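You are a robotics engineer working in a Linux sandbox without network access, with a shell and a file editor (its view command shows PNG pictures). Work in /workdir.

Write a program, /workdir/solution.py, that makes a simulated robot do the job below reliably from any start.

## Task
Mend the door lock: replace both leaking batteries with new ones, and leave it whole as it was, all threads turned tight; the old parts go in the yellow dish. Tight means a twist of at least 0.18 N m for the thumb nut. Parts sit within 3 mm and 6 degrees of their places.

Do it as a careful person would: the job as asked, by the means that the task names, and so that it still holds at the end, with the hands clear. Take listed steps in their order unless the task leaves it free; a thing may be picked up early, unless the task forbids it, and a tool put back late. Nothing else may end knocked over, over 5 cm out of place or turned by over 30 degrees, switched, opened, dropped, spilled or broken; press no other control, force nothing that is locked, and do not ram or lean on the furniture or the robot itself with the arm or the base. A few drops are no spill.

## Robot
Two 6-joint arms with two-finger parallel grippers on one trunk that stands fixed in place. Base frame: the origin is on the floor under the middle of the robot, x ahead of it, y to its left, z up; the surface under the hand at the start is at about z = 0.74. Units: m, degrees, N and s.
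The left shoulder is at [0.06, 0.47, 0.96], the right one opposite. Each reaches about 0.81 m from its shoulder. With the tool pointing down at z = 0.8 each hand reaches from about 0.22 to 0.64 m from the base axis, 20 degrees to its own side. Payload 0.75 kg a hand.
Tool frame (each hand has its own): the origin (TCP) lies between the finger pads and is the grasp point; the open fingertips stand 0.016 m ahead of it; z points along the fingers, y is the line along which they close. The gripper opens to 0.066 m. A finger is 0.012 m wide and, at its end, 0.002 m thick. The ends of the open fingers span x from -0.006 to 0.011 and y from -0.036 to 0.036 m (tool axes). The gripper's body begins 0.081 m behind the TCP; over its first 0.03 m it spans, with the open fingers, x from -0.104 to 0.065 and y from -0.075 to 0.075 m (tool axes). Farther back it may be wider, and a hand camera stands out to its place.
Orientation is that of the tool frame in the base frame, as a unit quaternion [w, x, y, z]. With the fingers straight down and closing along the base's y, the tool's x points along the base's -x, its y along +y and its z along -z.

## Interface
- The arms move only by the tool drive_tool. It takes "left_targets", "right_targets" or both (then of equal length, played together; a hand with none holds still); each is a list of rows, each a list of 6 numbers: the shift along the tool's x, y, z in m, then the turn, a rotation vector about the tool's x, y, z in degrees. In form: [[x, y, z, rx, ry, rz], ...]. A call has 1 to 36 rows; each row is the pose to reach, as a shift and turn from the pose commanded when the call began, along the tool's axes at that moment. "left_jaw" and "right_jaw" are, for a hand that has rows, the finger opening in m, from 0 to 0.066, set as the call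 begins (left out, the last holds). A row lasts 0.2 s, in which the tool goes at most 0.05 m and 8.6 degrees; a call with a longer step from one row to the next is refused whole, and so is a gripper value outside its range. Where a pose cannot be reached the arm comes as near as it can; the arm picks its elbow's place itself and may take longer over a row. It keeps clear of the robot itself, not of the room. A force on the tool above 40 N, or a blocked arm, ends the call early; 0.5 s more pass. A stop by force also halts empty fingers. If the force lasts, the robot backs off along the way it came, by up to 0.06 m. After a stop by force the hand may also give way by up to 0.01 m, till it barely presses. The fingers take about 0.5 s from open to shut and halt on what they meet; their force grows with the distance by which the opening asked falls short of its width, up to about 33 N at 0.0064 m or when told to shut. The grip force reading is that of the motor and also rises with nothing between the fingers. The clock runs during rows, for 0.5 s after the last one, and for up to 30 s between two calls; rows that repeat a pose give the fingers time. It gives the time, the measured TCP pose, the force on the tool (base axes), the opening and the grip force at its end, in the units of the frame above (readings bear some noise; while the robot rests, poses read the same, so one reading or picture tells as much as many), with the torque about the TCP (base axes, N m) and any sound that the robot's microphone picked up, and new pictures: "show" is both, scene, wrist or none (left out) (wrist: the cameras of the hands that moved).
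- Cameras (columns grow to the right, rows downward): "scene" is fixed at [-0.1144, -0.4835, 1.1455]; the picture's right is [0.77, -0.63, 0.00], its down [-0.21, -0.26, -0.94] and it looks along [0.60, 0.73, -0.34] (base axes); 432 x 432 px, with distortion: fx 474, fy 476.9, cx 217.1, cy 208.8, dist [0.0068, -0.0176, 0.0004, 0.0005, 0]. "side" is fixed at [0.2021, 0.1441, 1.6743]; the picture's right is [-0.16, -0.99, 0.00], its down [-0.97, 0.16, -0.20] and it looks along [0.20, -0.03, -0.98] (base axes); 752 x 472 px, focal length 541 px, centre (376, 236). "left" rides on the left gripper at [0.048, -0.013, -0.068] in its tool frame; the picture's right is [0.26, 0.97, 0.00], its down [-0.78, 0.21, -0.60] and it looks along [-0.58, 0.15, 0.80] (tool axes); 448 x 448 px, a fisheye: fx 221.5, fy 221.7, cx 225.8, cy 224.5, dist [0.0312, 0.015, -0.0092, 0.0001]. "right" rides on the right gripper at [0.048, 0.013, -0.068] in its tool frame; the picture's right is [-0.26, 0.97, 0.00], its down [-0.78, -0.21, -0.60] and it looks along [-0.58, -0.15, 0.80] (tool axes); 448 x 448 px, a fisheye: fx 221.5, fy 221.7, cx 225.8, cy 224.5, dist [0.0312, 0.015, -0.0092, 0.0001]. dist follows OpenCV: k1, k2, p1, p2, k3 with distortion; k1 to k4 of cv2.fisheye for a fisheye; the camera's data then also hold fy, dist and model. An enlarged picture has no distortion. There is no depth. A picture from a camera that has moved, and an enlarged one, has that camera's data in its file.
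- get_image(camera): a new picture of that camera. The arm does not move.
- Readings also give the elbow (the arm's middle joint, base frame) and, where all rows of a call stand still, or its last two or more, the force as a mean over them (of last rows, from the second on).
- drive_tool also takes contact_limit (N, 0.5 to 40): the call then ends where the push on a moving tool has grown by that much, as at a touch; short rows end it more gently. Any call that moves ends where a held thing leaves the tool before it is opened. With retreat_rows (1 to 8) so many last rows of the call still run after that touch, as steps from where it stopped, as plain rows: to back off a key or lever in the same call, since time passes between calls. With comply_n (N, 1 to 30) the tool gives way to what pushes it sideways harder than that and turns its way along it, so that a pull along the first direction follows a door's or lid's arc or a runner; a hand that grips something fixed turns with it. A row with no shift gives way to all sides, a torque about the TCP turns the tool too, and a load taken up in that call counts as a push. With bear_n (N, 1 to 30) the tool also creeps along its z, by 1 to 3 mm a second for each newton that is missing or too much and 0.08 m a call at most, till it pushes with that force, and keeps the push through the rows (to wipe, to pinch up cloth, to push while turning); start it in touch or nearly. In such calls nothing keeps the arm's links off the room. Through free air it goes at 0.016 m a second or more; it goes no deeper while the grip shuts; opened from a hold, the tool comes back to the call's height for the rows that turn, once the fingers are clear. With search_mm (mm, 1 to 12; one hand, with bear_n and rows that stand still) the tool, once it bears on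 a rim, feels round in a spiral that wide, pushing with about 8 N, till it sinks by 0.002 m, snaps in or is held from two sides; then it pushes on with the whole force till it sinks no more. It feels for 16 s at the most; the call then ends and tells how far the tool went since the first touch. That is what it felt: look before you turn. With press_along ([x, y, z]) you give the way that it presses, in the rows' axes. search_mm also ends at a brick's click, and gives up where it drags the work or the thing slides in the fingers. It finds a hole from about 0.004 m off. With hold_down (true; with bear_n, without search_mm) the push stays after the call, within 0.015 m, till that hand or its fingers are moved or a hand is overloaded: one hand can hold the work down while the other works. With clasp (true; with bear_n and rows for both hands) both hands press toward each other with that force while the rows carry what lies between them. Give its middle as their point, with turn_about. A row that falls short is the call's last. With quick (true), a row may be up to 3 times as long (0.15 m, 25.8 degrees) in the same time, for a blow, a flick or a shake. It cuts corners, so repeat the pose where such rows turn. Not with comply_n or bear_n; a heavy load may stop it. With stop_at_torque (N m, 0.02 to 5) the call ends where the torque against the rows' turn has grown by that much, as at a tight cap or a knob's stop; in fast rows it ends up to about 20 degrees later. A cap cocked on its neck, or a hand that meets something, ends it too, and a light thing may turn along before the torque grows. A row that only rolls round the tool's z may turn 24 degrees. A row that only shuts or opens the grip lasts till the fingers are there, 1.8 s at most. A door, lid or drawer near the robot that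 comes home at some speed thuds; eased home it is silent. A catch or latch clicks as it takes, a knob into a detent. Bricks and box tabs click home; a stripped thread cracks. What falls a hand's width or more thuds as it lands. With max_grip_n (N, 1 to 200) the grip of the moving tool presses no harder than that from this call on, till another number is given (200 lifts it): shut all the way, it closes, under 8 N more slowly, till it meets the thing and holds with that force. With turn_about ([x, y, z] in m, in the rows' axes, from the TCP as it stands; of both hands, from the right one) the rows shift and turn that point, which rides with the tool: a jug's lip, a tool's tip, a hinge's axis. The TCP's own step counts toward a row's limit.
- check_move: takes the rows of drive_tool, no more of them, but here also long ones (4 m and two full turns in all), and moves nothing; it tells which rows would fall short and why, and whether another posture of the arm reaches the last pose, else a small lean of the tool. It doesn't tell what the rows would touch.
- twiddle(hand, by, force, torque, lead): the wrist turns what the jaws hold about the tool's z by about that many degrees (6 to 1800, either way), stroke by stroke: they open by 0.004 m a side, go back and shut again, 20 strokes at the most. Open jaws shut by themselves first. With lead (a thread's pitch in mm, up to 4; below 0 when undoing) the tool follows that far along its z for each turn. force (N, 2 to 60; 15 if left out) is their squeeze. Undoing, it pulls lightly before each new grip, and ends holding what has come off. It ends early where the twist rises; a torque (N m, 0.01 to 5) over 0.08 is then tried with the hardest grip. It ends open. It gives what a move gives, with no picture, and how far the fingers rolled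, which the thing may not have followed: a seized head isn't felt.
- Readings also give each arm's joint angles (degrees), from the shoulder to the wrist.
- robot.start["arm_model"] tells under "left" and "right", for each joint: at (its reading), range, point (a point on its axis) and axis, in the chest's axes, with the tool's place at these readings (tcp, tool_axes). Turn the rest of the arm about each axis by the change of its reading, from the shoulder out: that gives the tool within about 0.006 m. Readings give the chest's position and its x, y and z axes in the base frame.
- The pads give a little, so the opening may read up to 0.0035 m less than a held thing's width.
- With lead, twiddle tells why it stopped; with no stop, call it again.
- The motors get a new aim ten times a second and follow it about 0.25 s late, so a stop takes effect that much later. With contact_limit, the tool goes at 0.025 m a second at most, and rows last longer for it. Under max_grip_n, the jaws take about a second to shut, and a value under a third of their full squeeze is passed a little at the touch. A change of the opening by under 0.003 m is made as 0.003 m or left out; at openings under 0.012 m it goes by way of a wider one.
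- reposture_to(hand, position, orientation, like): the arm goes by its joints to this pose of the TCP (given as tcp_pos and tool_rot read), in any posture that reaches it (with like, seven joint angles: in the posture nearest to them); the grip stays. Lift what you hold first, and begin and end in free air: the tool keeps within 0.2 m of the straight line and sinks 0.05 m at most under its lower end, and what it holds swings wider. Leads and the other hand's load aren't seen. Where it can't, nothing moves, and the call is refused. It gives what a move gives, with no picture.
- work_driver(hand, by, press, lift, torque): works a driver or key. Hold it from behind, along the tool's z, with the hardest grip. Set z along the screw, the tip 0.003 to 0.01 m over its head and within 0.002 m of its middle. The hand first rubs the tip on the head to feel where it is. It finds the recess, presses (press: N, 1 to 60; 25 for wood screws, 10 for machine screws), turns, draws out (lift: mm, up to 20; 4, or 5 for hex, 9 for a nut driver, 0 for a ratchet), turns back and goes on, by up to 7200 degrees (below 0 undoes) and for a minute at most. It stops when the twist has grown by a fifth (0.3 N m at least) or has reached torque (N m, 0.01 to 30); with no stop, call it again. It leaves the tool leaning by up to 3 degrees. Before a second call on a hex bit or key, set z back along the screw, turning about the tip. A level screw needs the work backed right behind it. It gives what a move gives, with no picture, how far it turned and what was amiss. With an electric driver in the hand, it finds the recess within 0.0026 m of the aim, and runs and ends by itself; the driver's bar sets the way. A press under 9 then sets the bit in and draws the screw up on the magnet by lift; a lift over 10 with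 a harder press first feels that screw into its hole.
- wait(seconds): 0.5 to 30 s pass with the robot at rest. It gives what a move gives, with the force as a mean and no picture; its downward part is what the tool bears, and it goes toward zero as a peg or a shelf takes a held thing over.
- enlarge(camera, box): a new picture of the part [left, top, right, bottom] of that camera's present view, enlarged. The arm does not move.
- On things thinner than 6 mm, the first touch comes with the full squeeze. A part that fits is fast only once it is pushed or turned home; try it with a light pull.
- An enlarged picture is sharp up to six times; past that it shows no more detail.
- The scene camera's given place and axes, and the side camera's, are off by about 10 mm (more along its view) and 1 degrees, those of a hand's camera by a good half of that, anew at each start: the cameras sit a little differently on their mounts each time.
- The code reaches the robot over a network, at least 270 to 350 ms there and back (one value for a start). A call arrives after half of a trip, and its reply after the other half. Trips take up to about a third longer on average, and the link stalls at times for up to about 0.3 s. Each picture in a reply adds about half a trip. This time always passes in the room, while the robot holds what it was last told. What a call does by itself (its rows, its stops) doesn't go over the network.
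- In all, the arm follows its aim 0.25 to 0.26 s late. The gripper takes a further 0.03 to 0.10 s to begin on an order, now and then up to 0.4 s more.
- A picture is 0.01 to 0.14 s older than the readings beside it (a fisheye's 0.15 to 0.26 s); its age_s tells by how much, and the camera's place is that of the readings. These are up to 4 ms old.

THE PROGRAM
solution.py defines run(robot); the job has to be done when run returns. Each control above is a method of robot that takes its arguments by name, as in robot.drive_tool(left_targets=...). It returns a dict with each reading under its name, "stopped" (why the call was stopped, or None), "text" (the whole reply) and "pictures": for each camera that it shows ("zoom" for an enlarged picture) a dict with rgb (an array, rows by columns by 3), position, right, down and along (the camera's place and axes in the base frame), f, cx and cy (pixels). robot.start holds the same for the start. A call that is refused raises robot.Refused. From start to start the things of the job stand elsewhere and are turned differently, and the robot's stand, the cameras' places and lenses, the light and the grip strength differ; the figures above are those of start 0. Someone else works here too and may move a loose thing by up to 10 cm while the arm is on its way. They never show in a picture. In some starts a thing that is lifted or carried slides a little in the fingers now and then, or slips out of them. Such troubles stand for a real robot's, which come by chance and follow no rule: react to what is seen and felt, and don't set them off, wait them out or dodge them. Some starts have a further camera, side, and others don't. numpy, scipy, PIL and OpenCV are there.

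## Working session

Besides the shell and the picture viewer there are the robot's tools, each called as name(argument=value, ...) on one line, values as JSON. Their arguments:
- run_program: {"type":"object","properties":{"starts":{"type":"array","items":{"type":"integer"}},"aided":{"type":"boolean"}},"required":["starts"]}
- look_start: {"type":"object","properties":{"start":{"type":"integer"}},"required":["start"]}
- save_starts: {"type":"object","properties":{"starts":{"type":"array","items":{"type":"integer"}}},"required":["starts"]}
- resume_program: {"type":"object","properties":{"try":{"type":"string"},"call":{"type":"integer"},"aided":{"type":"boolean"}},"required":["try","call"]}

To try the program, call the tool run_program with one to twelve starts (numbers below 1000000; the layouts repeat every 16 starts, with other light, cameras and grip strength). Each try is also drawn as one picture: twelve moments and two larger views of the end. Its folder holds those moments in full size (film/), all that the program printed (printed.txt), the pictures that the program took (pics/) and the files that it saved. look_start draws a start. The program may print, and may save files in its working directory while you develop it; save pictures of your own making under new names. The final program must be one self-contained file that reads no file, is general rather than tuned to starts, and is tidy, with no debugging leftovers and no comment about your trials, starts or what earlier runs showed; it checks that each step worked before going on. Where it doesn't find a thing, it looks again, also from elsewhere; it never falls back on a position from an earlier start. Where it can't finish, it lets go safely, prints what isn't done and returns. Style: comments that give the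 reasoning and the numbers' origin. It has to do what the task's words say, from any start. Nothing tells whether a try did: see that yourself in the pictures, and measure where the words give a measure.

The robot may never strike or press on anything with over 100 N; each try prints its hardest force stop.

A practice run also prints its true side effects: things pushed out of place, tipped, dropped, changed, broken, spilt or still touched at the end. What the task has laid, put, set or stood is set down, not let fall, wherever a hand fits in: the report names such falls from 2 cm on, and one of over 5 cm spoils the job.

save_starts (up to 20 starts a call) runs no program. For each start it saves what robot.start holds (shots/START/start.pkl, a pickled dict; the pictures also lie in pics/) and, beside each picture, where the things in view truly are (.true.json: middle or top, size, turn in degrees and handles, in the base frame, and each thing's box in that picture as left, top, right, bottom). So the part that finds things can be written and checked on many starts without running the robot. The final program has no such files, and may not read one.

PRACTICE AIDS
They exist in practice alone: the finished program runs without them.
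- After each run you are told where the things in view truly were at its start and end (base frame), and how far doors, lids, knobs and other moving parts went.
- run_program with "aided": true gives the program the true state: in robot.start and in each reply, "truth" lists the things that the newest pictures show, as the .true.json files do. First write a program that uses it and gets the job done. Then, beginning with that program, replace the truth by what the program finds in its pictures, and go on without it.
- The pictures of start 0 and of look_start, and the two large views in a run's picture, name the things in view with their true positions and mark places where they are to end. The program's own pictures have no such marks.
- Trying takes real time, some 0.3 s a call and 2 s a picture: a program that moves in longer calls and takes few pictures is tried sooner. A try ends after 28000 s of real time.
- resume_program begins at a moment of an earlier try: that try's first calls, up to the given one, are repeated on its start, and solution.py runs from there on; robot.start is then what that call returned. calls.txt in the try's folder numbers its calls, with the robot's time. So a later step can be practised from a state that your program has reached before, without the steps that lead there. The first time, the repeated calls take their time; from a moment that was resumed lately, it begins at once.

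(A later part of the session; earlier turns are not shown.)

```bash
cd /workdir; F='probe|see #[0-9]+ . (tray|cell rest|yellow)'; for s in 63 67 69; do echo "=== $s"; L=$(grep -n "PRINT Trying" runs/044_start$s/log.txt | head -1 | cut -d: -f1); M=$(grep -n "PRINT Trying" runs/044_start$s/log.txt | tail -1 | cut -d: -f1); sed -n "$((L-14)),$((M+16))p" runs/044_start$s/log.txt | grep -v -E "$F" | cut -c1-200; done; grep thing runs/044_start63/log.txt | head -16
```

```text
=== 63
lower True l #230 t 517 p [293.8  -5.4 767.2] err [ 0.7 -1.3  1.4] rot [-0.3 -0.2  0.1] w 15.5 F [0.4, -0.2, 0.1] q6 105
   see #233 l leaking cell share 0.81 n 95 chi 6 moved [-0.3  2.5  2.4] [0.  0.6 0.5]
CHECKPOINT 6 call 233
STEP 6 put in a fresh cell
   cheapest 11.67 ['left', 0, 0, 0]
   see #236 l fresh cell share 0.93 n 69 chi 8 moved [-1.  -1.7 -0.1] [-0.1 -0.3  1. ]
   cheapest 11.77 ['left', 0, 0, 0]
   see #238 l fresh cell share 0.84 n 70 chi 10 moved [-0.8  0.2  0.7] [0.  2.6 0.8]
    settle l #240 t 547 p [511.2 166.1 779.8] err [-0.1  0.3  0.2] rot [ 0.1 -0.1 -0.2] w 27.5 F [1.6, -1.4, -1.0] q6 -89
lower False l #243 t 553 p [511.8 165.5 767.9] err [ 0.5 -0.3  8.4] rot [-0.2 -0.3 -0.1] w 29.7 F [-12.9, 7.7, 15.8] q6 -89
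PRINT Trying again, as the fingers did not get round the fresh cell.
   cheapest 14.97 ['left', 0, 0, 0]
   see #247 l fresh cell share 0.93 n 69 chi 1 moved [ 0.5 -0.1 -0.2] [-0.  -0.2  0.1]
   cheapest 15.15 ['left', 0, 0, 0]
   see #249 l fresh cell share 0.85 n 69 chi 3 moved [-0.5  0.1  0.2] [0.  0.8 0.4]
    settle l #254 t 580 p [510.5 166.1 780.9] err [-0.8  0.2  1.2] rot [0.1 0.3 0.1] w 27.7 F [-10.5, 9.3, -0.8] q6 -88
lower False l #257 t 586 p [510.8 165.8 768.1] err [-0.4 -0.1  8.4] rot [-0.  -0.1 -0.1] w 30.1 F [-14.7, 10.0, 15.2] q6 -89
PRINT Trying again, as the fingers did not get round the fresh cell.
   cheapest 17.03 ['left', 90, -5, 0]
   see #261 l fresh cell share 0.96 n 69 chi 0 moved [ 0.3 -0.1 -0. ] [-0.  -0.   0.1]
   cheapest 16.89 ['left', 90, -5, 0]
   see #263 l fresh cell share 0.94 n 70 chi 2 moved [-0.  -0.1  0.2] [-0.  -0.2  0.6]
    settle l #265 t 610 p [513.5 167.9 780.8] err [0.4 0.  0.9] rot [-0.  -0.1 -0.2] w 45.0 F [-7.1, 4.5, -0.1] q6 2
   #268 drive_tool: stopped in row 5 (left hand): the force on the tool passed its limit at 40 N (the readings are from after the stop); the commanded pose is now the measured one []
lower False l #268 t 616 p [514.9 166.8 769.5] err [ 0.2 -0.4  9.6] rot [-0.  -0.1 -0.9] w 45.0 F [3.1, -2.6, 5.0] q6 2
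PRINT Trying again, as the fingers did not get round the fresh cell.
   cheapest 18.15 ['left', 0, 0, 0]
   see #272 l fresh cell share 0.97 n 67 chi 1 moved [ 0.3 -0.2 -0.2] [-0.  -0.1  0.1]
   cheapest 18.07 ['left', 0, 0, 0]
   see #274 l fresh cell share 0.84 n 69 chi 4 moved [-0.9  0.2  0. ] [-0.   0.4  0.2]
    settle l #275 t 638 p [511.  166.6 780.2] err [-0.4  0.2  0.5] rot [-0.   0.1  0.1] w 27.0 F [-8.6, 7.1, -0.9] q6 -88
lower True l #278 t 644 p [513.3 167.1 761.1] err [2.  0.7 1.3] rot [-0.1 -0.2  0.2] w 26.6 F [-3.0, 3.0, -0.4] q6 -88
      shut l #279 t 646 p [513.3 166.6 761.5]  w 15.5 F [-4.3, 3.0, 0.3] q6 -88
lifts True l #280 t 648 p [514.1 165.8 777. ]  w 15.5 F [6.0, -3.3, -0.5] q6 -88
   see #282 l fresh cell share 0.92 n 52 chi 1 moved [ 0.5 -0.  -1. ] [0.  0.7 0.2]
   see #282 l fresh cell share 0.92 n 52 chi 1 moved [ 0.5 -0.  -1. ] [0.  0.7 0.2]
   see #284 l fresh cell share 0.77 n 52 chi 0 moved [-0.1 -0.   0.1] [0.  0.8 0.2]
=== 67
CHECKPOINT 8 call 360
STEP 8 count the fresh cells in the lock
   see #362 l lock       share 0.92 n 483 chi 5 moved [-0.5 -0.4  1.4] [-0.1 -0.  -0.1]
   see #362 l fresh cell share 0.91 n 65 chi 1 moved [ 0.7 -0.1  0.1] [ 0.  -0.  -0.3]
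   see #362 l fresh cell share 0.93 n 54 chi 2 moved [ 0.8 -0.4  0.2] [-0.  -0.  -0.2]
CHECKPOINT 9 call 362
STEP 9 put on the strap
   cheapest 0.08 ['left', 0, 0, 0]
   see #364 l strap      share 0.98 n 168 chi 4 moved [-2.1  0.7 -0.4] [-0.   0.1 -0.5]
   cheapest 0.08 ['left', 0, 0, 0]
   see #366 l strap      share 0.98 n 168 chi 1 moved [-0.3 -0.3 -0.2] [-0.  -0.1 -0. ]
    settle l #368 t 881 p [292.9 285.7 783.4] err [0.4 0.1 0.6] rot [ 0.2  0.1 -0.2] w 26.9 F [-1.2, 0.7, -1.6] q6 32
lower True l #369 t 883 p [291.5 284.7 762.4] err [-1.  -0.9 -0.4] rot [-0.   0.3 -0.2] w 26.9 F [-2.6, 1.6, -1.8] q6 32
PRINT Trying again, as the fingers did not close on the strap.
   cheapest 3.08 ['left', 0, 0, 0]
   see #374 l strap      share 0.01 n 168 chi 0 moved [-0.1  0.  -0. ] [-0.  0.  0.]
   see #374 l strap      share 0.01 n 168 chi 0 moved [-0.7 -0.2  0. ] [-0.  -0.   0.6]
   see #374 l strap      share 0.99 n 117 chi 11 moved [ -3.1 -41.4  -0.1] [-0.1 -0.  -6.4]
   cheapest 3.08 ['left', 0, 0, 0]
   see #376 l strap      share 0.98 n 168 chi 1 moved [ 0.5 -0.3 -0.3] [-0.  -0.1 -0. ]
    settle l #378 t 900 p [284.7 244.3 781.6] err [ 0.  -0.2 -0.9] rot [-0.2 -0.1 -0. ] w 26.9 F [-2.4, 2.6, -1.9] q6 32
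lower True l #379 t 902 p [284.1 245.4 762.6] err [-0.6  1.   0. ] rot [0.1 0.1 0. ] w 26.9 F [-4.6, 4.2, 0.7] q6 32
      shut l #380 t 904 p [284.5 245.1 762.8]  w 14.9 F [-2.9, 4.0, -0.4] q6 32
lifts True l #381 t 906 p [284.6 245.1 775.1]  w 14.9 F [3.1, -5.2, -1.8] q6 32
   see #383 l strap      share 0.93 n 125 chi 0 moved [ 0.5  0.  -0.4] [-0.  -0.2 -0.1]
   see #383 l strap      share 0.93 n 125 chi 0 moved [ 0.5  0.  -0.4] [-0.  -0.2 -0.1]
   see #385 l strap      share 0.89 n 125 chi 0 moved [ 0.   0.  -0.1] [ 0.  -0.2 -0.1]
=== 69
   see #369 l cover      share 1.00 n 192 chi 0 moved [-0.  -0.3 -0.5] [-0.2 -0.1  0. ]
CHECKPOINT 11 call 369
STEP 11 put on and tighten a thumb nut
   cheapest 0.04 ['left', 60, 0, 0]
   see #371 l thumb nut  share 0.88 n 56 chi 4 moved [ 0.1 -1.9 -0.4] [-0.1  0.   0.1]
   cheapest 0.04 ['left', 60, 0, 0]
   see #373 l thumb nut  share 0.89 n 56 chi 1 moved [-0.2  0.3  0.4] [-0.  0.  0.]
    settle l #374 t 905 p [389.2 174.3 784.5] err [0.1 0.1 0.3] rot [ 0.  -0.1  0.1] w 35.9 F [2.9, -2.5, -1.8] q6 16
lower True l #375 t 907 p [386.9 175.  763.3] err [-2.1  0.8 -0.9] rot [ 0.2  0.4 -0. ] w 35.9 F [-6.8, 4.5, -2.4] q6 15
      shut l #376 t 909 p [387.7 174.6 763.5]  w 24.1 F [2.1, -2.6, -1.1] q6 15
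   #377 drive_tool: stopped in row 8 (left hand): the held thing left the tool; the commanded pose is now the measured one []
PRINT Trying again, as the thumb nut slipped out of the fingers.
   spots thumb nut [[384.0, 224.0, 769.0, 0], [382.0, 174.0, 769.0, 0]]
   spots thumb nut [[390.0, 224.0, 753.0, 0], [388.0, 172.0, 753.0, 0]]
   see #382 l thumb nut  share 0.88 n 56 chi 0 moved [-0.2  0.6  1.9] [-0.1  1.4  0. ]
   FOUND thumb nut [387.74 172.64 754.78] None
   cheapest 0.02 ['left', 330, 0, 0]
   see #384 l thumb nut  share 0.87 n 56 chi 0 moved [-0.5 -0.7  0.1] [-0.   0.1 -0. ]
   cheapest 0.02 ['left', 330, 0, 0]
   see #386 l thumb nut  share 0.88 n 56 chi 0 moved [ 0.4 -0.1 -0.4] [ 0.2 -0.1  0. ]
    settle l #389 t 933 p [387.5 171.6 786.1] err [ 0.5 -0.5  0.9] rot [-0.1  0.1 -0.1] w 35.9 F [1.8, -1.4, -2.6] q6 9
lower True l #390 t 935 p [386.2 172.7 764.3] err [-0.7  0.9 -1. ] rot [ 0.3  0.3 -0.1] w 35.9 F [-2.5, 2.2, -2.2] q6 9
      shut l #391 t 937 p [386.9 172.9 764.4]  w 24.4 F [5.1, -3.9, 0.5] q6 9
lifts True l #392 t 940 p [386.1 173.8 777.2]  w 24.4 F [-4.2, 3.5, -3.2] q6 9
   see #394 l thumb nut  share 0.84 n 52 chi 5 moved [ 1.6 -0.7 -1.6] [-1.4 -2.5 -0. ]
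STEP -1 find the things on the bench
   thing thumb nut [378.71 136.32 802.24] -82 tilt 0.1
   thing thumb nut [364.06 235.24 802.04] -82 tilt 0.1
   thing cover [371.42 185.74 778.14] -82 tilt 0.1
   thing strap [371.41 185.76 786.64] -82 tilt 0.1
   thing leaking cell [368.65 204.52 772.1 ] 8 tilt 0.1
   thing leaking cell [374.22 166.93 772.18] 8 tilt 0.1
   thing tray [341.44 219.28 744.78] 97 tilt 0.3
   thing leaflet [568.   183.71 740.  ] -88 tilt 0.0
   thing yellow dish [304.44  20.3  758.45] 97 tilt 0.0
   thing cell rest [438.21  41.55 757.07] 97 tilt 0.0
   thing fresh cell [513.72 166.77 749.69] -127 tilt 1.7
   thing fresh cell [283.73 218.97 753.06] 90 tilt 1.5
   thing lock [371.45 185.71 761.14] -82 tilt 0.1
   thing thumb nut [375.21 135.96 802.35] -82 tilt 0.6
   thing thumb nut [361.96 235.08 801.91] -82 tilt 0.6
```

```bash
cd /workdir; ls; wc -l fin/*.py; cat mk2.sh; cat fe.py
```

```text
__pycache__
a1.py
a10.py
a11.py
a12.py
a13.py
a14.py
a15.py
a2.py
a3.py
a4.py
a5.py
a6.py
a7.py
a8.py
a9.py
b1.py
b2.py
b3.py
b4.py
b5.py
b6.py
c1.pkl
c1.py
c2.py
c3.py
c4.py
c5.py
c6.py
c7.py
c8.py
cal1.pkl
d1.py
d2.py
d3.py
dev
dev_028
dev_old
dev_old2
dev_old3
dev_old4
e1.py
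e2.py
e3.py
e4.py
ed.py
fe.py
fin
fin_029
fin_036
fin_042
final.py
fing.pkl
fing2.pkl
g1.py
g2.py
g3.py
g4.py
g5.py
h1.py
h2.py
h3.py
h4.py
h5.py
h6.py
h7.py
h8.py
h9.py
lib.py
m.png
m2.png
m_scene.png
map.py
mk.sh
mk2.sh
mm.py
mounts.pkl
o1.txt
o2.txt
off.py
pics
runs
shots
show.py
solution.py
start0
t1.py
t2.py
tools.py
undefined.py
x
   426 fin/a_head.py
   305 fin/b_vision.py
   234 fin/c_things.py
   208 fin/d_scene.py
   276 fin/e_hands.py
   594 fin/f_job.py
   137 fin/hooks2.py
  2180 total
#!/bin/bash
# mk2.sh clean | dev [extra.py ...]
cd /workdir; cat fin/[a-f]_*.py > final.py
if [ "$1" = clean ]; then cp final.py solution.py; else shift; cat final.py fin/hooks2.py "$@" > solution.py; fi
python3 -m py_compile solution.py; awk 'length>120{print FILENAME": "FNR": "length}' fin/[a-f]_*.py
import glob
def sub(a,b):
    hits=[f for f in glob.glob('/workdir/fin/[a-f]_*.py') if a in open(f).read()]
    assert len(hits)==1,(hits,a); s=open(hits[0]).read(); assert s.count(a)==1,('many',a); open(hits[0],'w').write(s.replace(a,b))
```

```bash
cd /workdir; cat fin/a_head.py fin/b_vision.py
```

```text
"""Mend the door lock: change its two leaking cells for fresh ones and close it up again.

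From its plate upward the lock holds two cells, an orange strap, a black cover and, on two studs, two brass thumb
nuts. The program lays nuts, cover and strap aside, puts the leaking cells in the yellow dish, builds the lock up
again round the fresh cells and turns both nuts tight.

The arms are soft and truly lie millimetres and degrees from their readings, while the parts leave about a millimetre
of play. So every grip and every fit is aimed through the hand's own camera: colours tell roughly where a thing lies,
a wire model fitted to the edges in the picture tells exactly, and one Kalman filter shares each result out between
the arm's errors, the camera's mount and the thing's place.

Units are m, degrees and N. A place or pose is a 4 x 4 matrix. Sizes of parts and fingers are as measured on them;
limits and tolerances of the robot are from its description.
"""
from collections import namedtuple
from contextlib import suppress
from functools import partial
from itertools import product
from operator import itemgetter

import cv2
import numpy as np
from scipy.linalg import block_diag
from scipy.ndimage import gaussian_filter1d, maximum_filter1d
from scipy.spatial.transform import Rotation


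class Trouble(Exception):
    """The job cannot go on."""


class Setback(Trouble):
    """A step has failed in a way that a fresh look and another try may put right."""


# ---------------------------------------------------------------------------------------------------------------------
# Geometry
# ---------------------------------------------------------------------------------------------------------------------

inv, norm = np.linalg.inv, np.linalg.norm
MM = 0.001
X, Y, Z = np.eye(3)


def rot(degrees):
    """The matrix of a rotation vector."""
    return Rotation.from_rotvec(np.radians(degrees)).as_matrix()


def rotvec(R):
    return np.degrees(Rotation.from_matrix(R[:3, :3]).as_rotvec())


def pose(R=None, p=(0, 0, 0)):
    T = np.eye(4)
    if R is not None:
        T[:3, :3] = R[:3, :3]
    T[:3, 3] = p
    return T


def shift(x=0.0, y=0.0, z=0.0):
    return pose(None, (x, y, z))


def spin(degrees):
    return pose(rot([0, 0, degrees]))


def apply(T, points):
    return np.asarray(points, float) @ T[:3, :3].T + T[:3, 3]


def nudge(T, x):
    """T after a small shift and turn x along its own axes."""
    return T @ pose(rot(x[3:]), x[:3])


def gap(A, B):
    """The nudge that takes A to B."""
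    D = inv(A) @ B
    return np.r_[D[:3, 3], rotvec(D)]


def unit(v):
    v = np.asarray(v, float)
    return v / np.maximum(norm(v, axis=-1, keepdims=True), 1e-12)


def heading(v):
    return np.degrees(np.arctan2(v[1], v[0]))


def wrap(degrees):
    return (degrees + 180) % 360 - 180


def angle(a, b):
    return np.degrees(np.arccos(np.clip(unit(a) @ unit(b), -1, 1)))


def turn_onto(a, b):
    """The shortest turn from direction a to direction b."""
    return rot(angle(a, b) * unit(np.cross(a, b)))


def level(T, up=Z):
    """T rolled about its x until its z is nearest to up. A cell is round, so its roll means nothing."""
    side = unit(np.cross(up, T[:3, 0]))
    return pose(np.c_[T[:3, 0], side, np.cross(T[:3, 0], side)], T[:3, 3])


def block(half, centre=(0, 0, 0), step=np.inf):
    """The corners of a box of these half sizes or, with a step, a grid of points through it."""
    sides = [np.linspace(-h, h, int(2 * h / step) + 2) if h else [0.0] for h in half]
    return np.stack(np.meshgrid(*sides), -1).reshape(-1, 3) + centre


def cheapest(options, surcharge, limit=np.inf):
    """Of (cost, option) pairs the option whose cost and surcharge add up to the least, or None if none is under the
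    limit. Surcharges are slow to work out, so only options that can still win get one."""
    best = None
    for cost, option in sorted(options, key=itemgetter(0)):
        if cost >= limit:
            break
        cost += surcharge(option)
        if cost < limit:
            best, limit = option, cost
    return best


# ---------------------------------------------------------------------------------------------------------------------
# The arms
# ---------------------------------------------------------------------------------------------------------------------

DOWN = pose(np.diag([-1.0, 1.0, -1.0]))  # fingers straight down, closing along the base's y
JOINTS = [0, 1, 3, 4, 5, 6]              # the third of the seven readings belongs to no joint of a six-joint arm

# The hand cameras' nominal places and axes (right, down, along) in the tool frame; the two are mirror images.
MOUNTS = {side: pose(Rotation.from_matrix([[0.256 * s, -0.7757, -0.5769],
                                           [0.9667, 0.2054 * s, 0.1527 * s],
                                           [0.0, -0.5967, 0.8024]]).as_matrix(), (0.0475, -0.0128 * s, -0.0678))
          for side, s in (("left", 1), ("right", -1))}


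class Chain:
    """An arm's kinematics in the base frame, from the model that the robot hands over."""

    def __init__(self, start, side):
        model, chest = start["arm_model"][side], np.array(start["chest position"])
        self.at = np.array(model["at"])[JOINTS]
        self.limits = np.array(model["range"])[JOINTS]
        self.points = np.array(model["point"])[JOINTS] + chest
        self.axes = unit(np.array(model["axis"])[JOINTS])
        axes = Rotation.from_matrix(np.array(model["tool_axes"]).T).as_matrix()
        self.tool = pose(axes, np.array(model["tcp"]) + chest)

    def forward(self, q):
        """The tool's pose at joint angles q, and its Jacobian (m and degrees for a degree)."""
        turns = rot(self.axes * (q - self.at)[:, None])
        T, axes, points = np.eye(4), np.zeros((6, 3)), np.zeros((6, 3))
        for i in range(6):
            axes[i], points[i] = T[:3, :3] @ self.axes[i], apply(T, self.points[i])
            T = T @ pose(turns[i], self.points[i] - turns[i] @ self.points[i])
        T = T @ self.tool
        return T, np.vstack([np.radians(np.cross(axes, T[:3, 3] - points)).T, axes.T])

    def miss(self, T, q):
        """The shift and turn that the tool lacks of T, and the Jacobian."""
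        now, J = self.forward(q)
        return np.r_[T[:3, 3] - now[:3, 3], rotvec(T[:3, :3] @ now[:3, :3].T)], J

    def solve(self, T, q):
        """Joint angles for T by Newton's method from q, or None. Steps of 20 degrees at most keep the posture."""
        q = np.array(q, float)
        for _ in range(40):
            miss, J = self.miss(T, q)
            if norm(miss[:3]) < 1e-6 and norm(miss[3:]) < 1e-3:
                return q
            step = np.linalg.lstsq(J, miss, rcond=None)[0]
            q += step * min(1.0, 20 / np.abs(step).max())
        return None

    def margin(self, q):
        return min((q - self.limits[:, 0]).min(), (self.limits[:, 1] - q).min())


class Arm:
    """One arm, steered by its joints, since that is where its errors sit.

    A joint is a spring with dry friction: it stands still anywhere within a dead band round its aim, and the arm's
    weight shifts that band. So a move leads each joint's aim by half the band the way that the joint is going, and
    band and shift are learnt from where the joint comes to rest.

    q holds the joints' readings and aim what they were last told. The true angles are q + offsets, and mount is the
    camera's true place in the tool frame; the Scene keeps those two up to date.
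    """

    # In degrees, at a reach of 0.5 m: the shift of each joint's dead band (the weight on it over its stiffness), and
    # half the band's width (its friction over its stiffness).
    SAG = np.array([0.0, -1.4, -0.4, 0.0, 0.0, 0.0])
    HALF_PLAY = np.array([0.16, 1.28, 0.45, 0.12, 0.22, 0.18])

    def __init__(self, robot, side):
        self.robot, self.side = robot, side
        self.chain = Chain(robot.start, side)
        self.offsets, self.mount = np.zeros(6), MOUNTS[side]
        self.take(robot.start)
        self.aim = self.q
        self.band = np.c_[self.SAG, self.HALF_PLAY]
        self.doubt = np.array([np.diag([0.5 * h, 0.2 * h]) ** 2 for h in self.HALF_PLAY])

    def wake(self):
        """Moves are given as steps from the last command, which is not told at the start. So give one: stay here."""
        place, turn, joints = (self.reply[self.side + key] for key in ("_tcp_pos", "_tool_rot", "_joint angles"))
        self.aim = self.q
        self.take(self.robot.reposture_to(hand=self.side, position=place, orientation=turn, like=joints))

    def take(self, reply):
        """Take over a reply's readings. Joint angles come rounded to 0.1 degrees, which is up to a millimetre at the
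        tool; the tool's pose comes to 0.1 mm and sharpens them, each weighed by its rounding error."""
        w, x, y, z = reply[self.side + "_tool_rot"]
        T = pose(Rotation.from_quat([x, y, z, w]).as_matrix(), reply[self.side + "_tcp_pos"])
        q = np.array(reply[self.side + "_joint angles"])[JOINTS]
        miss, J = self.chain.miss(T, q)
        weight = 1 / np.array([0.05 * MM] * 3 + [0.04] * 3)
        self.q = q + np.linalg.lstsq(np.vstack([J * weight[:, None], np.eye(6) / 0.03]),
                                     np.r_[miss * weight, np.zeros(6)], rcond=None)[0]
        self.width = reply[self.side + "_gripper_width"]
        self.twist = T[:3, 2] @ reply[self.side + "_moment"]
        self.reply = reply

    def tool_at(self, q):
        return self.chain.forward(q + self.offsets)[0]

    @property
    def tool(self):
        return self.tool_at(self.q)

    @property
    def camera(self):
        return self.tool @ self.mount

    @property
    def shoulder(self):
        return self.chain.points[1]

    def distance(self, points):
        """How far from the shoulder points lie, on the level."""
        return norm((points - self.shoulder)[..., :2], axis=-1)

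    def outward(self, point):
        return unit((point - self.shoulder) * [1, 1, 0])

    def lean(self, point, degrees):
        """A turn about the point that tips the hand's body toward the shoulder, which lengthens the reach."""
        return shift(*point) @ pose(rot(degrees * np.cross(self.outward(point), Z))) @ shift(*-point)

    def joints_for(self, T):
        """The readings at which the tool is truly at T, always with the elbow up and the hand down, or None."""
        seed = np.array([-heading(T[:3, 3] - self.shoulder), 25, 85, 0, 65, 0])
        seed[5] = -wrap(heading((inv(self.chain.forward(seed)[0]) @ T)[:2, 0]))
        q = self.chain.solve(T, seed)
        if q is None:
            return None
        q -= self.offsets
        q[5] = wrap(q[5])
        return q if self.chain.margin(q) > 0.7 else None

    def leeway(self, T):
        """The degrees that are left at T to the nearest joint limit. The wrist's roll keeps 10 more from its wrap."""
        q = self.joints_for(T)
        return -np.inf if q is None else min(self.chain.margin(q), 170 - abs(q[5]))

    def reaches(self, T):
        """Whether T is in reach, with room for the lead of the aims and for later corrections."""
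        return self.leeway(T) > 4

    def drive(self, rows, aim, **options):
        """One call of the robot that ends at these aims. Tells whether it ran to its end."""
        self.take(self.robot.drive_tool(**{self.side + "_targets": rows}, **options))
        self.aim = aim
        if self.reply["stopped"]:
            # A stop sets the command to the pose at that moment, from which the arm has since sprung back a little.
            self.aim = self.q
            self.doubt[:, 0, 0] += self.HALF_PLAY ** 2
        return not self.reply["stopped"]

    def send(self, aims, jaw=None, **options):
        """Drive through joint aims, given to the robot as steps of the tool from the last command."""
        last = self.chain.forward(self.aim)[0]
        if jaw is not None:
            options[self.side + "_jaw"] = float(jaw)
        return self.drive([gap(last, self.chain.forward(a)[0]).tolist() for a in aims], aims[-1], **options)

    def in_rows(self, start, path):
        """The path in steps safely under a row's 0.05 m and 8.6 degrees."""
        rows = []
        for a, b in zip([start] + path, path):
            step = gap(self.chain.forward(a)[0], self.chain.forward(b)[0])
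            rows.extend(np.linspace(a, b, int(max(norm(step[:3]) / 0.04, norm(step[3:]) / 7.6)) + 2)[1:])
        return rows

    def burden(self, q):
        """The size of each joint's band at q against its usual one. The shoulder's grows with the reach."""
        return np.r_[1, self.distance(self.chain.forward(q)[0][:3, 3]) / 0.5, 1, 1, 1, 1]

    def aim_for(self, q, way=0):
        """The aims that bring joints which are going this way (1 or -1) to q, or rest them there without strain."""
        return q + self.burden(q) * (self.band[:, 0] + way * self.band[:, 1])

    def follow(self, path, jaw=None, free=True, **options):
        """Take the joints along a path of readings. Tells whether nothing stopped them.

        In free air the aims end in the middle of their bands, so that the joints rest without strain. Against a thing
        (not free) the lead stays on as a push, and where the joints end says nothing about their friction."""
        path = self.in_rows(self.q, path)
        way, aims = np.zeros(6), []
        for before, after in zip([self.q] + path[:-1], path):
            way = np.where(np.abs(after - before) > 0.02, np.sign(after - before), way)
            if not aims:
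                aims.append(self.aim_for(before, way))  # take up the play first, so that all joints start together
            aims.append(self.aim_for(after, way))
        # The last aim is held for a row more, as the arm follows 0.25 s late.
        aims = self.in_rows(self.aim, aims + aims[-1:] + [self.aim_for(path[-1])] * free)
        for i in range(0, len(aims), 36):
            if not self.send(aims[i:i + 36], jaw, **options):
                return False
        if free:
            self.learn(path[-1] - self.q, way)
        return True

    def learn(self, miss, way):
        """A Kalman step for each joint that moved: it falls short by the error in shift + way * half width. A joint
        comes to rest with a scatter of 0.15 degrees, and its shift wanders by a third of that from move to move."""
        for j in np.flatnonzero(way):
            P, h = self.doubt[j], self.burden(self.q)[j] * np.array([1.0, way[j]])
            P[0, 0] += 0.05 ** 2
            gain = P @ h / (h @ P @ h + 0.15 ** 2)
            self.band[j] += gain * np.clip(miss[j], -1, 1)  # a miss of over a degree is a touch, not friction
            P -= np.outer(gain, h @ P)
        self.band[:, 1] = np.clip(self.band[:, 1], 0.4 * self.HALF_PLAY, 1.7 * self.HALF_PLAY)

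    def line(self, T, step):
        """A path on which the TCP goes straight to T while the joints turn evenly, so the wrist never wraps."""
        goal = self.joints_for(T)
< truncated lines 347-449 >
...f a picture is plain, so the median slope is that of its grain (a deviation is 1.5 medians).
        slopes = cv2.Sobel(cv2.blur(self.image @ LIGHT, (3, 3)), -1, 1, 0) / 8
        self.grain = max(0.15, 1.5 * np.median(np.abs(slopes)))
        self.focal = np.array([picture["f"], picture.get("fy", picture["f"])])
        self.centre = np.array([picture["cx"], picture["cy"]])
        self.fisheye = picture["dist"] if picture.get("model") == "fisheye" else None

    def project(self, P):
        if self.fisheye is None:
            return P[..., :2] / np.maximum(P[..., 2:], 1e-4) * self.focal + self.centre
        r = np.maximum(np.hypot(P[..., 0], P[..., 1]), 1e-9)
        t = np.arctan2(r, P[..., 2])
        bent = t * np.polyval([*self.fisheye[::-1], 1], t * t)
        return P[..., :2] * (bent / r)[..., None] * self.focal + self.centre

    def shows(self, P):
        """Which points lie 4 px inside the picture and within the 61 degrees of the axis that the fisheye fills."""
        pixels = self.project(P)
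        return ((pixels > 4) & (pixels < self.size - 5)).all(-1) & (P[..., 2] > 0.01) & (unit(P)[..., 2] > 0.48)

    def sample(self, pixels, soft=False):
        flat = pixels.reshape(len(pixels), -1, 2).astype(np.float32)
        colours = cv2.remap(self.soft if soft else self.image, flat, None, cv2.INTER_LINEAR,
                            borderMode=cv2.BORDER_REPLICATE)
        return colours.reshape(*pixels.shape[:-1], -1)


# An edge is kept as rows, one for each of its points, with these columns. Slack is how far the edge that shows may
# lie from the point, as on a chamfer, where the light decides which of its two borders stands out.
POINT, TANGENT, INWARD, TONE, WEIGHT, SLACK = slice(0, 3), slice(3, 6), slice(6, 9), slice(9, 12), 12, 13


def edge_rows(points, tangents, inward, tone, weight, slack):
    ones = np.ones((len(points), 1))
    return np.c_[points, unit(tangents) * ones, unit(inward) * ones, tone * ones, weight * ones, slack * ones]


def line_rows(a, b, inward, tone, weight, step=2 * MM, slack=0.0):
    """Points along a line, short of its ends, where other edges meet it."""
    n = int(np.clip(round(norm(b - a) / step), 2, 60))
    t = (np.arange(n)[:, None] + 0.75) / (n + 0.5)
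    return edge_rows(a + t * (b - a), b - a, inward, tone, weight, slack)


def ring_rows(centre, radius, tone, weight, slack=0.0):
    """Points round a level ring, some 2 mm apart."""
    t = np.linspace(0, 2 * np.pi, max(14, int(radius / (0.3 * MM))), endpoint=False)
    out = np.c_[np.cos(t), np.sin(t), 0 * t]
    return edge_rows(centre + radius * out, np.cross(Z, out), -out, tone, weight, slack)


def carry(T, rows):
    R = T[:3, :3]
    return np.c_[apply(T, rows[:, POINT]), rows[:, TANGENT] @ R.T, rows[:, INWARD] @ R.T, rows[:, TONE.start:]]


class Solid(namedtuple("Solid", "place planes half round tone weight", defaults=(None, False, None, 1.0))):
    """A convex body, bounded by planes (normal, distance). A box or a post with a tone also shows its outline."""

    def heights(self, points):
        return apply(inv(self.place), points) @ self.planes[:, :3].T - self.planes[:, 3]

    def hides(self, points, eye, grow):
        """Whether the line from a point to the eye is inside all planes before it leaves one."""
        a, b = self.heights(points) - grow, self.heights(eye) - grow
        t = a / np.where(a == b, 1e-12, a - b)
        return np.where(a >= b, t, 0).max(1).clip(min=0) < np.where(a < b, t, 1).min(1).clip(max=1)

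    def outline(self, eye):
        """The edges between a face that looks toward the eye and one that looks away."""
        eye, half, rows = apply(inv(self.place), eye), self.half, []

        def faces(point, normal):
            return ((eye - point) * normal).sum(-1) > 0

        if self.round:
            for end in (-Z, Z):
                rim = ring_rows(half[2] * end, half[0], self.tone, self.weight)
                rim = rim[faces(rim[:, POINT], -rim[:, INWARD]) != faces(rim[:, POINT], end)]
                rim[:, INWARD] = unit(rim[:, INWARD] - end)
                rows.append(rim)
            if norm(eye[:2]) > half[0]:
                for side in (-1, 1):
                    out = rot([0, 0, heading(eye) + side * np.degrees(np.arccos(half[0] / norm(eye[:2])))]) @ X
                    rows.append(line_rows(half * (out - Z), half * (out + Z), -out, self.tone, self.weight))
        else:
            for along, u, v in ((X, Y, Z), (Y, Z, X), (Z, X, Y)):
                for a, b in ((u, v), (u, -v), (-u, v), (-u, -v)):
                    if faces(half * a, a) != faces(half * b, b):
                        ends = half * (a + b - along), half * (a + b + along)
                        rows.append(line_rows(*ends, -a - b, self.tone, self.weight))
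        return carry(self.place, np.vstack(rows))


class Shape:
    """A wire model: edges to look for, and solids that hide edges and stand in the hand's way."""

    def __init__(self):
        self.rows, self.solids, self.outlined = [np.zeros((0, 14))], [], []

    def line(self, a, b, inward, tone=ANY, weight=1.0, **options):
        self.rows.append(line_rows(a, b, inward, tone, weight, **options))
        return self

    def ring(self, centre, radius, tone=ANY, weight=1.0, slack=0.0):
        self.rows.append(ring_rows(np.array(centre), radius, tone, weight, slack))
        return self

    def frame(self, centre, half_x, half_y, corner, tone=ANY, weight=1.0, **options):
        """A level rectangle without its rounded corners."""
        for along, across, a, b in ((X, Y, half_x, half_y), (Y, X, half_y, half_x)):
            for s in (-1, 1):
                middle, reach = centre + s * b * across, (a - corner) * along
                self.line(middle - reach, middle + reach, -s * across, tone, weight, **options)
        return self

    def solid(self, solid):
        self.solids.append(solid)
        if solid.tone is not None:
            self.outlined.append(solid)
        return self

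    def box(self, centre, half, tone=None):
        planes = np.c_[np.r_[np.eye(3), -np.eye(3)], np.tile(half, 2)]
        return self.solid(Solid(shift(*centre), planes, np.array(half), False, tone))

    def basin(self, half, wall, tone):
        """The outline of a box, but only its four walls are solid."""
        self.outlined += Shape().box((0, 0, 0), half, tone).solids
        for side in (X, -X, Y, -Y):
            self.box(side * (np.array(half) - wall / 2), np.where(side, wall / 2, half))
        return self

    def post(self, x, y, foot, top, radius, tone=None, weight=1.0):
        """An upright cylinder; as a solid it is a prism of 24 sides that just stays inside its outline."""
        t, half = np.arange(24) * np.pi / 12, np.array([radius, radius, (top - foot) / 2])
        planes = np.r_[np.c_[np.cos(t), np.sin(t), 0 * t, np.full(24, 0.995 * radius)], [[*Z, half[2]], [*-Z, half[2]]]]
        return self.solid(Solid(shift(x, y, (foot + top) / 2), planes, half, True, tone, weight))

    def wedge(self, *faces):
        """A solid between faces, each given by a point and its outward normal."""
        planes = np.array([[*unit(normal), unit(normal) @ point] for point, normal in faces])
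        return self.solid(Solid(np.eye(4), planes))

    def add(self, other, place=np.eye(4), edges=True):
        self.solids += [solid._replace(place=place @ solid.place) for solid in other.solids]
        if edges:
            self.rows += [carry(place, rows) for rows in other.rows]
            self.outlined += [solid._replace(place=place @ solid.place) for solid in other.outlined]
        return self

    def hides(self, points, eye, grow):
        hidden = np.zeros(len(points), bool)
        for solid in self.solids:
            hidden |= solid.hides(points, eye, grow)
        return hidden

    def edges(self, eye):
        """The edge points that the eye sees. The solids shrink a little, so as not to hide their own edges."""
        rows = np.vstack(self.rows + [solid.outline(eye) for solid in self.outlined])
        return rows[~self.hides(rows[:, POINT], eye, -0.2 * MM)]


class Obstacles:
    """A shape's solids, stacked so that many points are tested at once."""

    def __init__(self, shape):
        planes = [(solid.planes * [1, 1, 1, -1]) @ inv(solid.place) for solid in shape.solids]
        self.planes, self.firsts = np.vstack(planes), np.cumsum([0] + [len(p) for p in planes[:-1]])

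    def clearance(self, points):
        """How far each point stands out from the nearest solid; near a corner it errs on the safe side."""
        heights = self.planes[:, :3] @ points.T + self.planes[:, 3:]
        return np.maximum.reduceat(heights, self.firsts).min(0)


class Sketch:
    """A shape at place T as the picture should show it, without what the blind shape hides: its edge points in
    pixels, their inward normals, and how they move with a nudge of the place."""

    def __init__(self, view, shape, T, blind):
        rows = shape.edges(inv(T)[:3, 3])
        P = apply(T, rows[:, POINT])
        rows = rows[view.shows(P) & ~blind.hides(P, np.zeros(3), 0.7 * MM)]
        self.pixels, self.tones, self.weights = view.project(apply(T, rows[:, POINT])), rows[:, TONE], rows[:, WEIGHT]

        def towards(way):
            return (view.project(apply(T, rows[:, POINT] + 1e-5 * way)) - self.pixels) / 1e-5

        normals, inward = unit(towards(rows[:, TANGENT]))[:, ::-1] * [1, -1], towards(rows[:, INWARD])
        self.normals = normals * np.where((inward * normals).sum(1) < 0, -1, 1)[:, None]
        self.slack = rows[:, SLACK] * norm(inward, axis=1)
        G = np.stack([towards(axis) for axis in np.eye(3)], 2)
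        self.motion = np.concatenate([G, np.radians(np.cross(rows[:, None, POINT], G))], 2)


def toned(slopes, tones):
    return np.where(tones.any(-1), (slopes * tones).sum(-1), np.abs(slopes @ LIGHT))


def edge_candidates(view, sketch, reach):
    """For each point of the sketch, the six strongest edges within reach px along its normal: their offsets, and
    their merits from 0 to 1. An edge counts from three times the grain on; beyond that its strength matters little,
    since a shadow may well be stronger than the true edge."""
    s = np.arange(-reach - 2, reach + 2.01, 0.5)
    across, along = sketch.normals[:, None, None], sketch.normals[:, None, None, ::-1] * [1, -1]
    grid = sketch.pixels[:, None, None] + s[:, None, None] * across + np.arange(-2, 3)[:, None] * along
    strips = view.sample(grid).mean(2)
    g = toned(2 * gaussian_filter1d(strips, 1.5, axis=1, order=1, mode="nearest"), sketch.tones[:, None])
    left, mid, right = g[:, :-2], g[:, 1:-1], g[:, 2:]
    peaks = np.where((mid >= left) & (mid > right) & (mid > 0), mid, 0)
    best = np.argsort(-peaks, axis=1)[:, :6]
    strength, slant, bend = (np.take_along_axis(a, best, 1) for a in (peaks, left - right, left - 2 * mid + right))
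    offset = s[1:-1][best] + 0.25 * slant / np.minimum(bend, -1e-6)  # the top of a parabola through three samples
    clear = strength ** 2 / (strength ** 2 + (3 * view.grain) ** 2)
    return np.clip(offset, -reach - 2, reach + 2), clear ** 2 * (strength / np.maximum(strength[:, :1], 1e-6)) ** 0.35


# A fit's information is the inverse covariance that the picture alone gives to a nudge of the place, and its share
# is the part of the count edge points in view that found an edge. A thing in plain view reaches a share of 0.7 to 1,
# and a model on chance edges stays under 0.5, unless it has so few points that it fits anywhere.
Fit = namedtuple("Fit", "place information share count")
FEWEST = 16


def fit(view, shape, blind, guess, covariance, start):
    """Draw the shape from start onto the nearest edges, held by the guess as firmly as its covariance says.

    Each point believes in its candidates by merit and nearness, or in none (0.15), and the nearness narrows step by
    step. A seventh unknown takes up the half pixel by which blur moves all bright-to-dark edges alike."""
    prior, T = block_diag(inv(covariance), 1 / 0.5 ** 2), start
    for reach in (6, 4, 2):
        sketch = Sketch(view, shape, T, blind)
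        if len(sketch.pixels) < FEWEST:
            return Fit(guess, np.zeros((6, 6)), 0.0, 0)
        offsets, merit = edge_candidates(view, sketch, reach + int(sketch.slack.max()))
        J = np.c_[np.einsum("nij,ni->nj", sketch.motion, sketch.normals), sketch.tones.any(1)]
        x, away = np.zeros(7), np.r_[gap(guess, T), 0]
        for sigma in np.geomspace(reach / 2, max(0.5, reach / 5), 6):
            miss, variance = offsets - (J @ x)[:, None], sigma ** 2 + sketch.slack ** 2
            belief = merit * np.exp(-0.5 * miss ** 2 / variance[:, None])
            belief *= (sketch.weights / (belief.sum(1) + 0.15) / (variance + 1))[:, None]
            H = J.T @ (J * belief.sum(1)[:, None])
            x += np.linalg.solve(H + prior, J.T @ (belief * miss).sum(1) - prior @ (away + x))
        T = nudge(T, x[:6])
    found = (merit * (np.abs(offsets - (J @ x)[:, None]) < 1.2 + sketch.slack[:, None])).max(1)
    information = H[:6, :6] - np.outer(H[:6, 6], H[6, :6]) / (H[6, 6] + prior[6, 6])
    return Fit(T, information, float(np.average(found, weights=sketch.weights)), len(found))


def search(view, shape, blind, guess, covariance):
    """The best fit anywhere within the guess's covariance.

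    A fit reaches only 6 px, so places are drawn at random and rated on the softened picture, twice more round the
    best 40. The guess and the three best places that lie over 5 px apart are then fitted."""
    sketch = Sketch(view, shape, guess, blind)
    if len(sketch.pixels) < FEWEST:
        return Fit(guess, np.zeros((6, 6)), 0.0, 0)
    some = slice(None, None, len(sketch.pixels) // 160 + 1)
    random, root = np.random.default_rng(0), np.linalg.cholesky(covariance)
    x = 1.2 * random.normal(size=(2500, 6)) @ root.T
    for narrower in (0.3, 0.12, 0):
        moves = np.einsum("nij,kj->kni", sketch.motion[some], x)
        inside, outside = (view.sample(sketch.pixels[some] + moves + s * sketch.normals[some], True) for s in (3, -3))
        g = np.maximum(toned(inside - outside, sketch.tones[some]), 0)
        order = np.argsort(-(g / (g + 15)) @ sketch.weights[some])  # steps over 15 grey levels count much alike
        x, moves = x[order], moves[order]
        if narrower:
            x = np.vstack([x[:40], np.repeat(x[:40], 20, 0) + narrower * random.normal(size=(800, 6)) @ root.T])
    starts = [guess]
    while len(x) and len(starts) < 4:
        starts.append(nudge(guess, x[0]))
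        other = np.sqrt(((moves - moves[0]) ** 2).sum(2).mean(1)) > 5
        x, moves = x[other], moves[other]

    def worth(found):
        """Five deviations from the guess have to earn a tenth more share."""
        away = gap(guess, found.place)
        return found.share - 0.004 * away @ np.linalg.solve(covariance, away)

    return max((fit(view, shape, blind, guess, covariance, T) for T in starts), key=worth)
```

```bash
cd /workdir; sed -n 340,426p fin/a_head.py; sed -n 1,25p fin/b_vision.py
```

```text
            self.band[j] += gain * np.clip(miss[j], -1, 1)  # a miss of over a degree is a touch, not friction
            P -= np.outer(gain, h @ P)
        self.band[:, 1] = np.clip(self.band[:, 1], 0.4 * self.HALF_PLAY, 1.7 * self.HALF_PLAY)

    def line(self, T, step):
        """A path on which the TCP goes straight to T while the joints turn evenly, so the wrist never wraps."""
        goal = self.joints_for(T)
        if goal is None:
            raise Setback("a pose is out of the %s arm's reach" % self.side)
        here, turn = self.tool[:3, 3], np.abs(goal - self.q)[[0, 3, 4, 5]].sum()
        n = int(np.ceil(max(1, norm(T[:3, 3] - here) / step, turn / 7)))
        path = []
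        for t in np.arange(1, n + 1) / n:
            q = self.q + self.offsets + t * (goal - self.q)
            straight = self.chain.solve(pose(self.chain.forward(q)[0], here + t * (T[:3, 3] - here)), q)
            path.append((q if straight is None else straight) - self.offsets)
        return path

    def move(self, T, step=0.03, **options):
        """Go straight to T, by this step a row."""
        return self.follow(self.line(T, step), **options)

    def wrist_step(self, sideways):
        """A level shift of the TCP made by the two wrist joints alone. They have the least play, and the hand is so
        long that a millimetre tilts it by under half a degree."""
        step = np.zeros(6)
        step[3:5] = np.linalg.solve(self.chain.forward(self.q)[1][:2, 3:5], sideways[:2])
        return step

    def trim(self, T, within):
        """Come to T within this much sideways by the wrist. The other joints keep their aims, and so stand still."""
        for _ in range(3):
            miss = T[:3, 3] - self.tool[:3, 3]
            if norm(miss[:2]) < within:
                return
            goal = self.q + self.wrist_step(miss * min(1, 5 * MM / norm(miss[:2])))
            way = np.sign(goal - self.q)
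            aims = self.aim_for(self.q, way), self.aim_for(goal, way), self.aim_for(goal, way), self.aim_for(goal)
            if self.send([np.where(way, aim, self.aim) for aim in aims]):
                self.learn(goal - self.q, way)

    def settle(self, T, within):
        """Come to T with the whole arm, as near as its friction allows, and trim the rest."""
        for attempt in range(4):
            miss, slack = T[:3, 3] - self.tool[:3, 3], 1 + 0.2 * attempt
            if max(abs(miss[2]) / (1.5 * MM), norm(miss[:2]) / (2.5 * MM), norm(gap(self.tool, T)[3:]) / 0.8) < slack:
                break
            self.move(T)
        self.trim(T, within)

    def lower(self, T):
        """Go slowly along the fingers to T. Tells whether they got there; 3 mm short is more than friction explains."""
        for _ in range(3):
            if not self.move(T, 0.005):
                return False
            if gap(T, self.tool)[2] > -0.8 * MM:
                break
        return gap(T, self.tool)[2] > -3 * MM

    def wiggle(self, radius):
        """Three circles that widen and close again, with the push kept on, for a part that stands on a rim."""
        spiral = [radius * np.sin(np.pi * t) * rot([0, 0, 1080 * t]) @ X for t in np.linspace(0, 1, 30)]
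        self.send([self.aim + self.wrist_step(point) for point in spiral])

    def jaws(self, opening):
        """Set the opening and stand for four rows: the fingers need 0.5 s and may begin 0.5 s late."""
        self.send([self.aim] * 4, opening)

    def roll(self, to, rate=22, **options):
        """Turn the last joint alone to this angle, by rate degrees a row (24 are allowed). It turns against the
        tool's z. Tells whether it got there."""
        n = max(1, int(np.ceil(abs(to - self.aim[5]) / rate)))
        for wrists in np.array_split(np.linspace(self.aim[5], to, n + 1)[1:], (n + 35) // 36):
            rows = [[0, 0, 0, 0, 0, self.aim[5] - wrist] for wrist in wrists]
            if not self.drive(rows, np.r_[self.aim[:5], wrists[-1]], **options):
                return False
        return True

    def settled_twist(self):
        """The torque about the fingers at rest, as a mean of three readings against their noise."""
        twists = []
        for _ in range(3):
            self.take(self.robot.wait(seconds=0.5))
            twists.append(self.twist)
        return np.mean(twists)


# ---------------------------------------------------------------------------------------------------------------------
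# Pictures and wire models
# ---------------------------------------------------------------------------------------------------------------------

# Tones: weights of red, green and blue whose sum rises on going across an edge into the thing. With ANY, a step of
# brightness either way counts.
ANY = np.zeros(3)
LIGHT = np.array([0.58, 0.58, 0.58])
WARM = np.array([0.7, 0.3, -1.0])
RED = np.array([1.0, -1.3, 0.3])
BLUE = np.array([-0.8, -0.2, 1.0])
ORANGE = np.array([1.0, -0.2, -0.8])
GREY = np.array([0.3, -2.4, 1.6])  # against the green bench


class View:
    """A picture and its lens. Points are given in the camera's frame."""

    def __init__(self, picture):
        self.image = picture["rgb"].astype(np.float32)
        self.soft = cv2.GaussianBlur(self.image, (0, 0), 1.5)
        self.size = np.array(self.image.shape[1::-1])
        # Most of a picture is plain, so the median slope is that of its grain (a deviation is 1.5 medians).
        slopes = cv2.Sobel(cv2.blur(self.image @ LIGHT, (3, 3)), -1, 1, 0) / 8
        self.grain = max(0.15, 1.5 * np.median(np.abs(slopes)))
```

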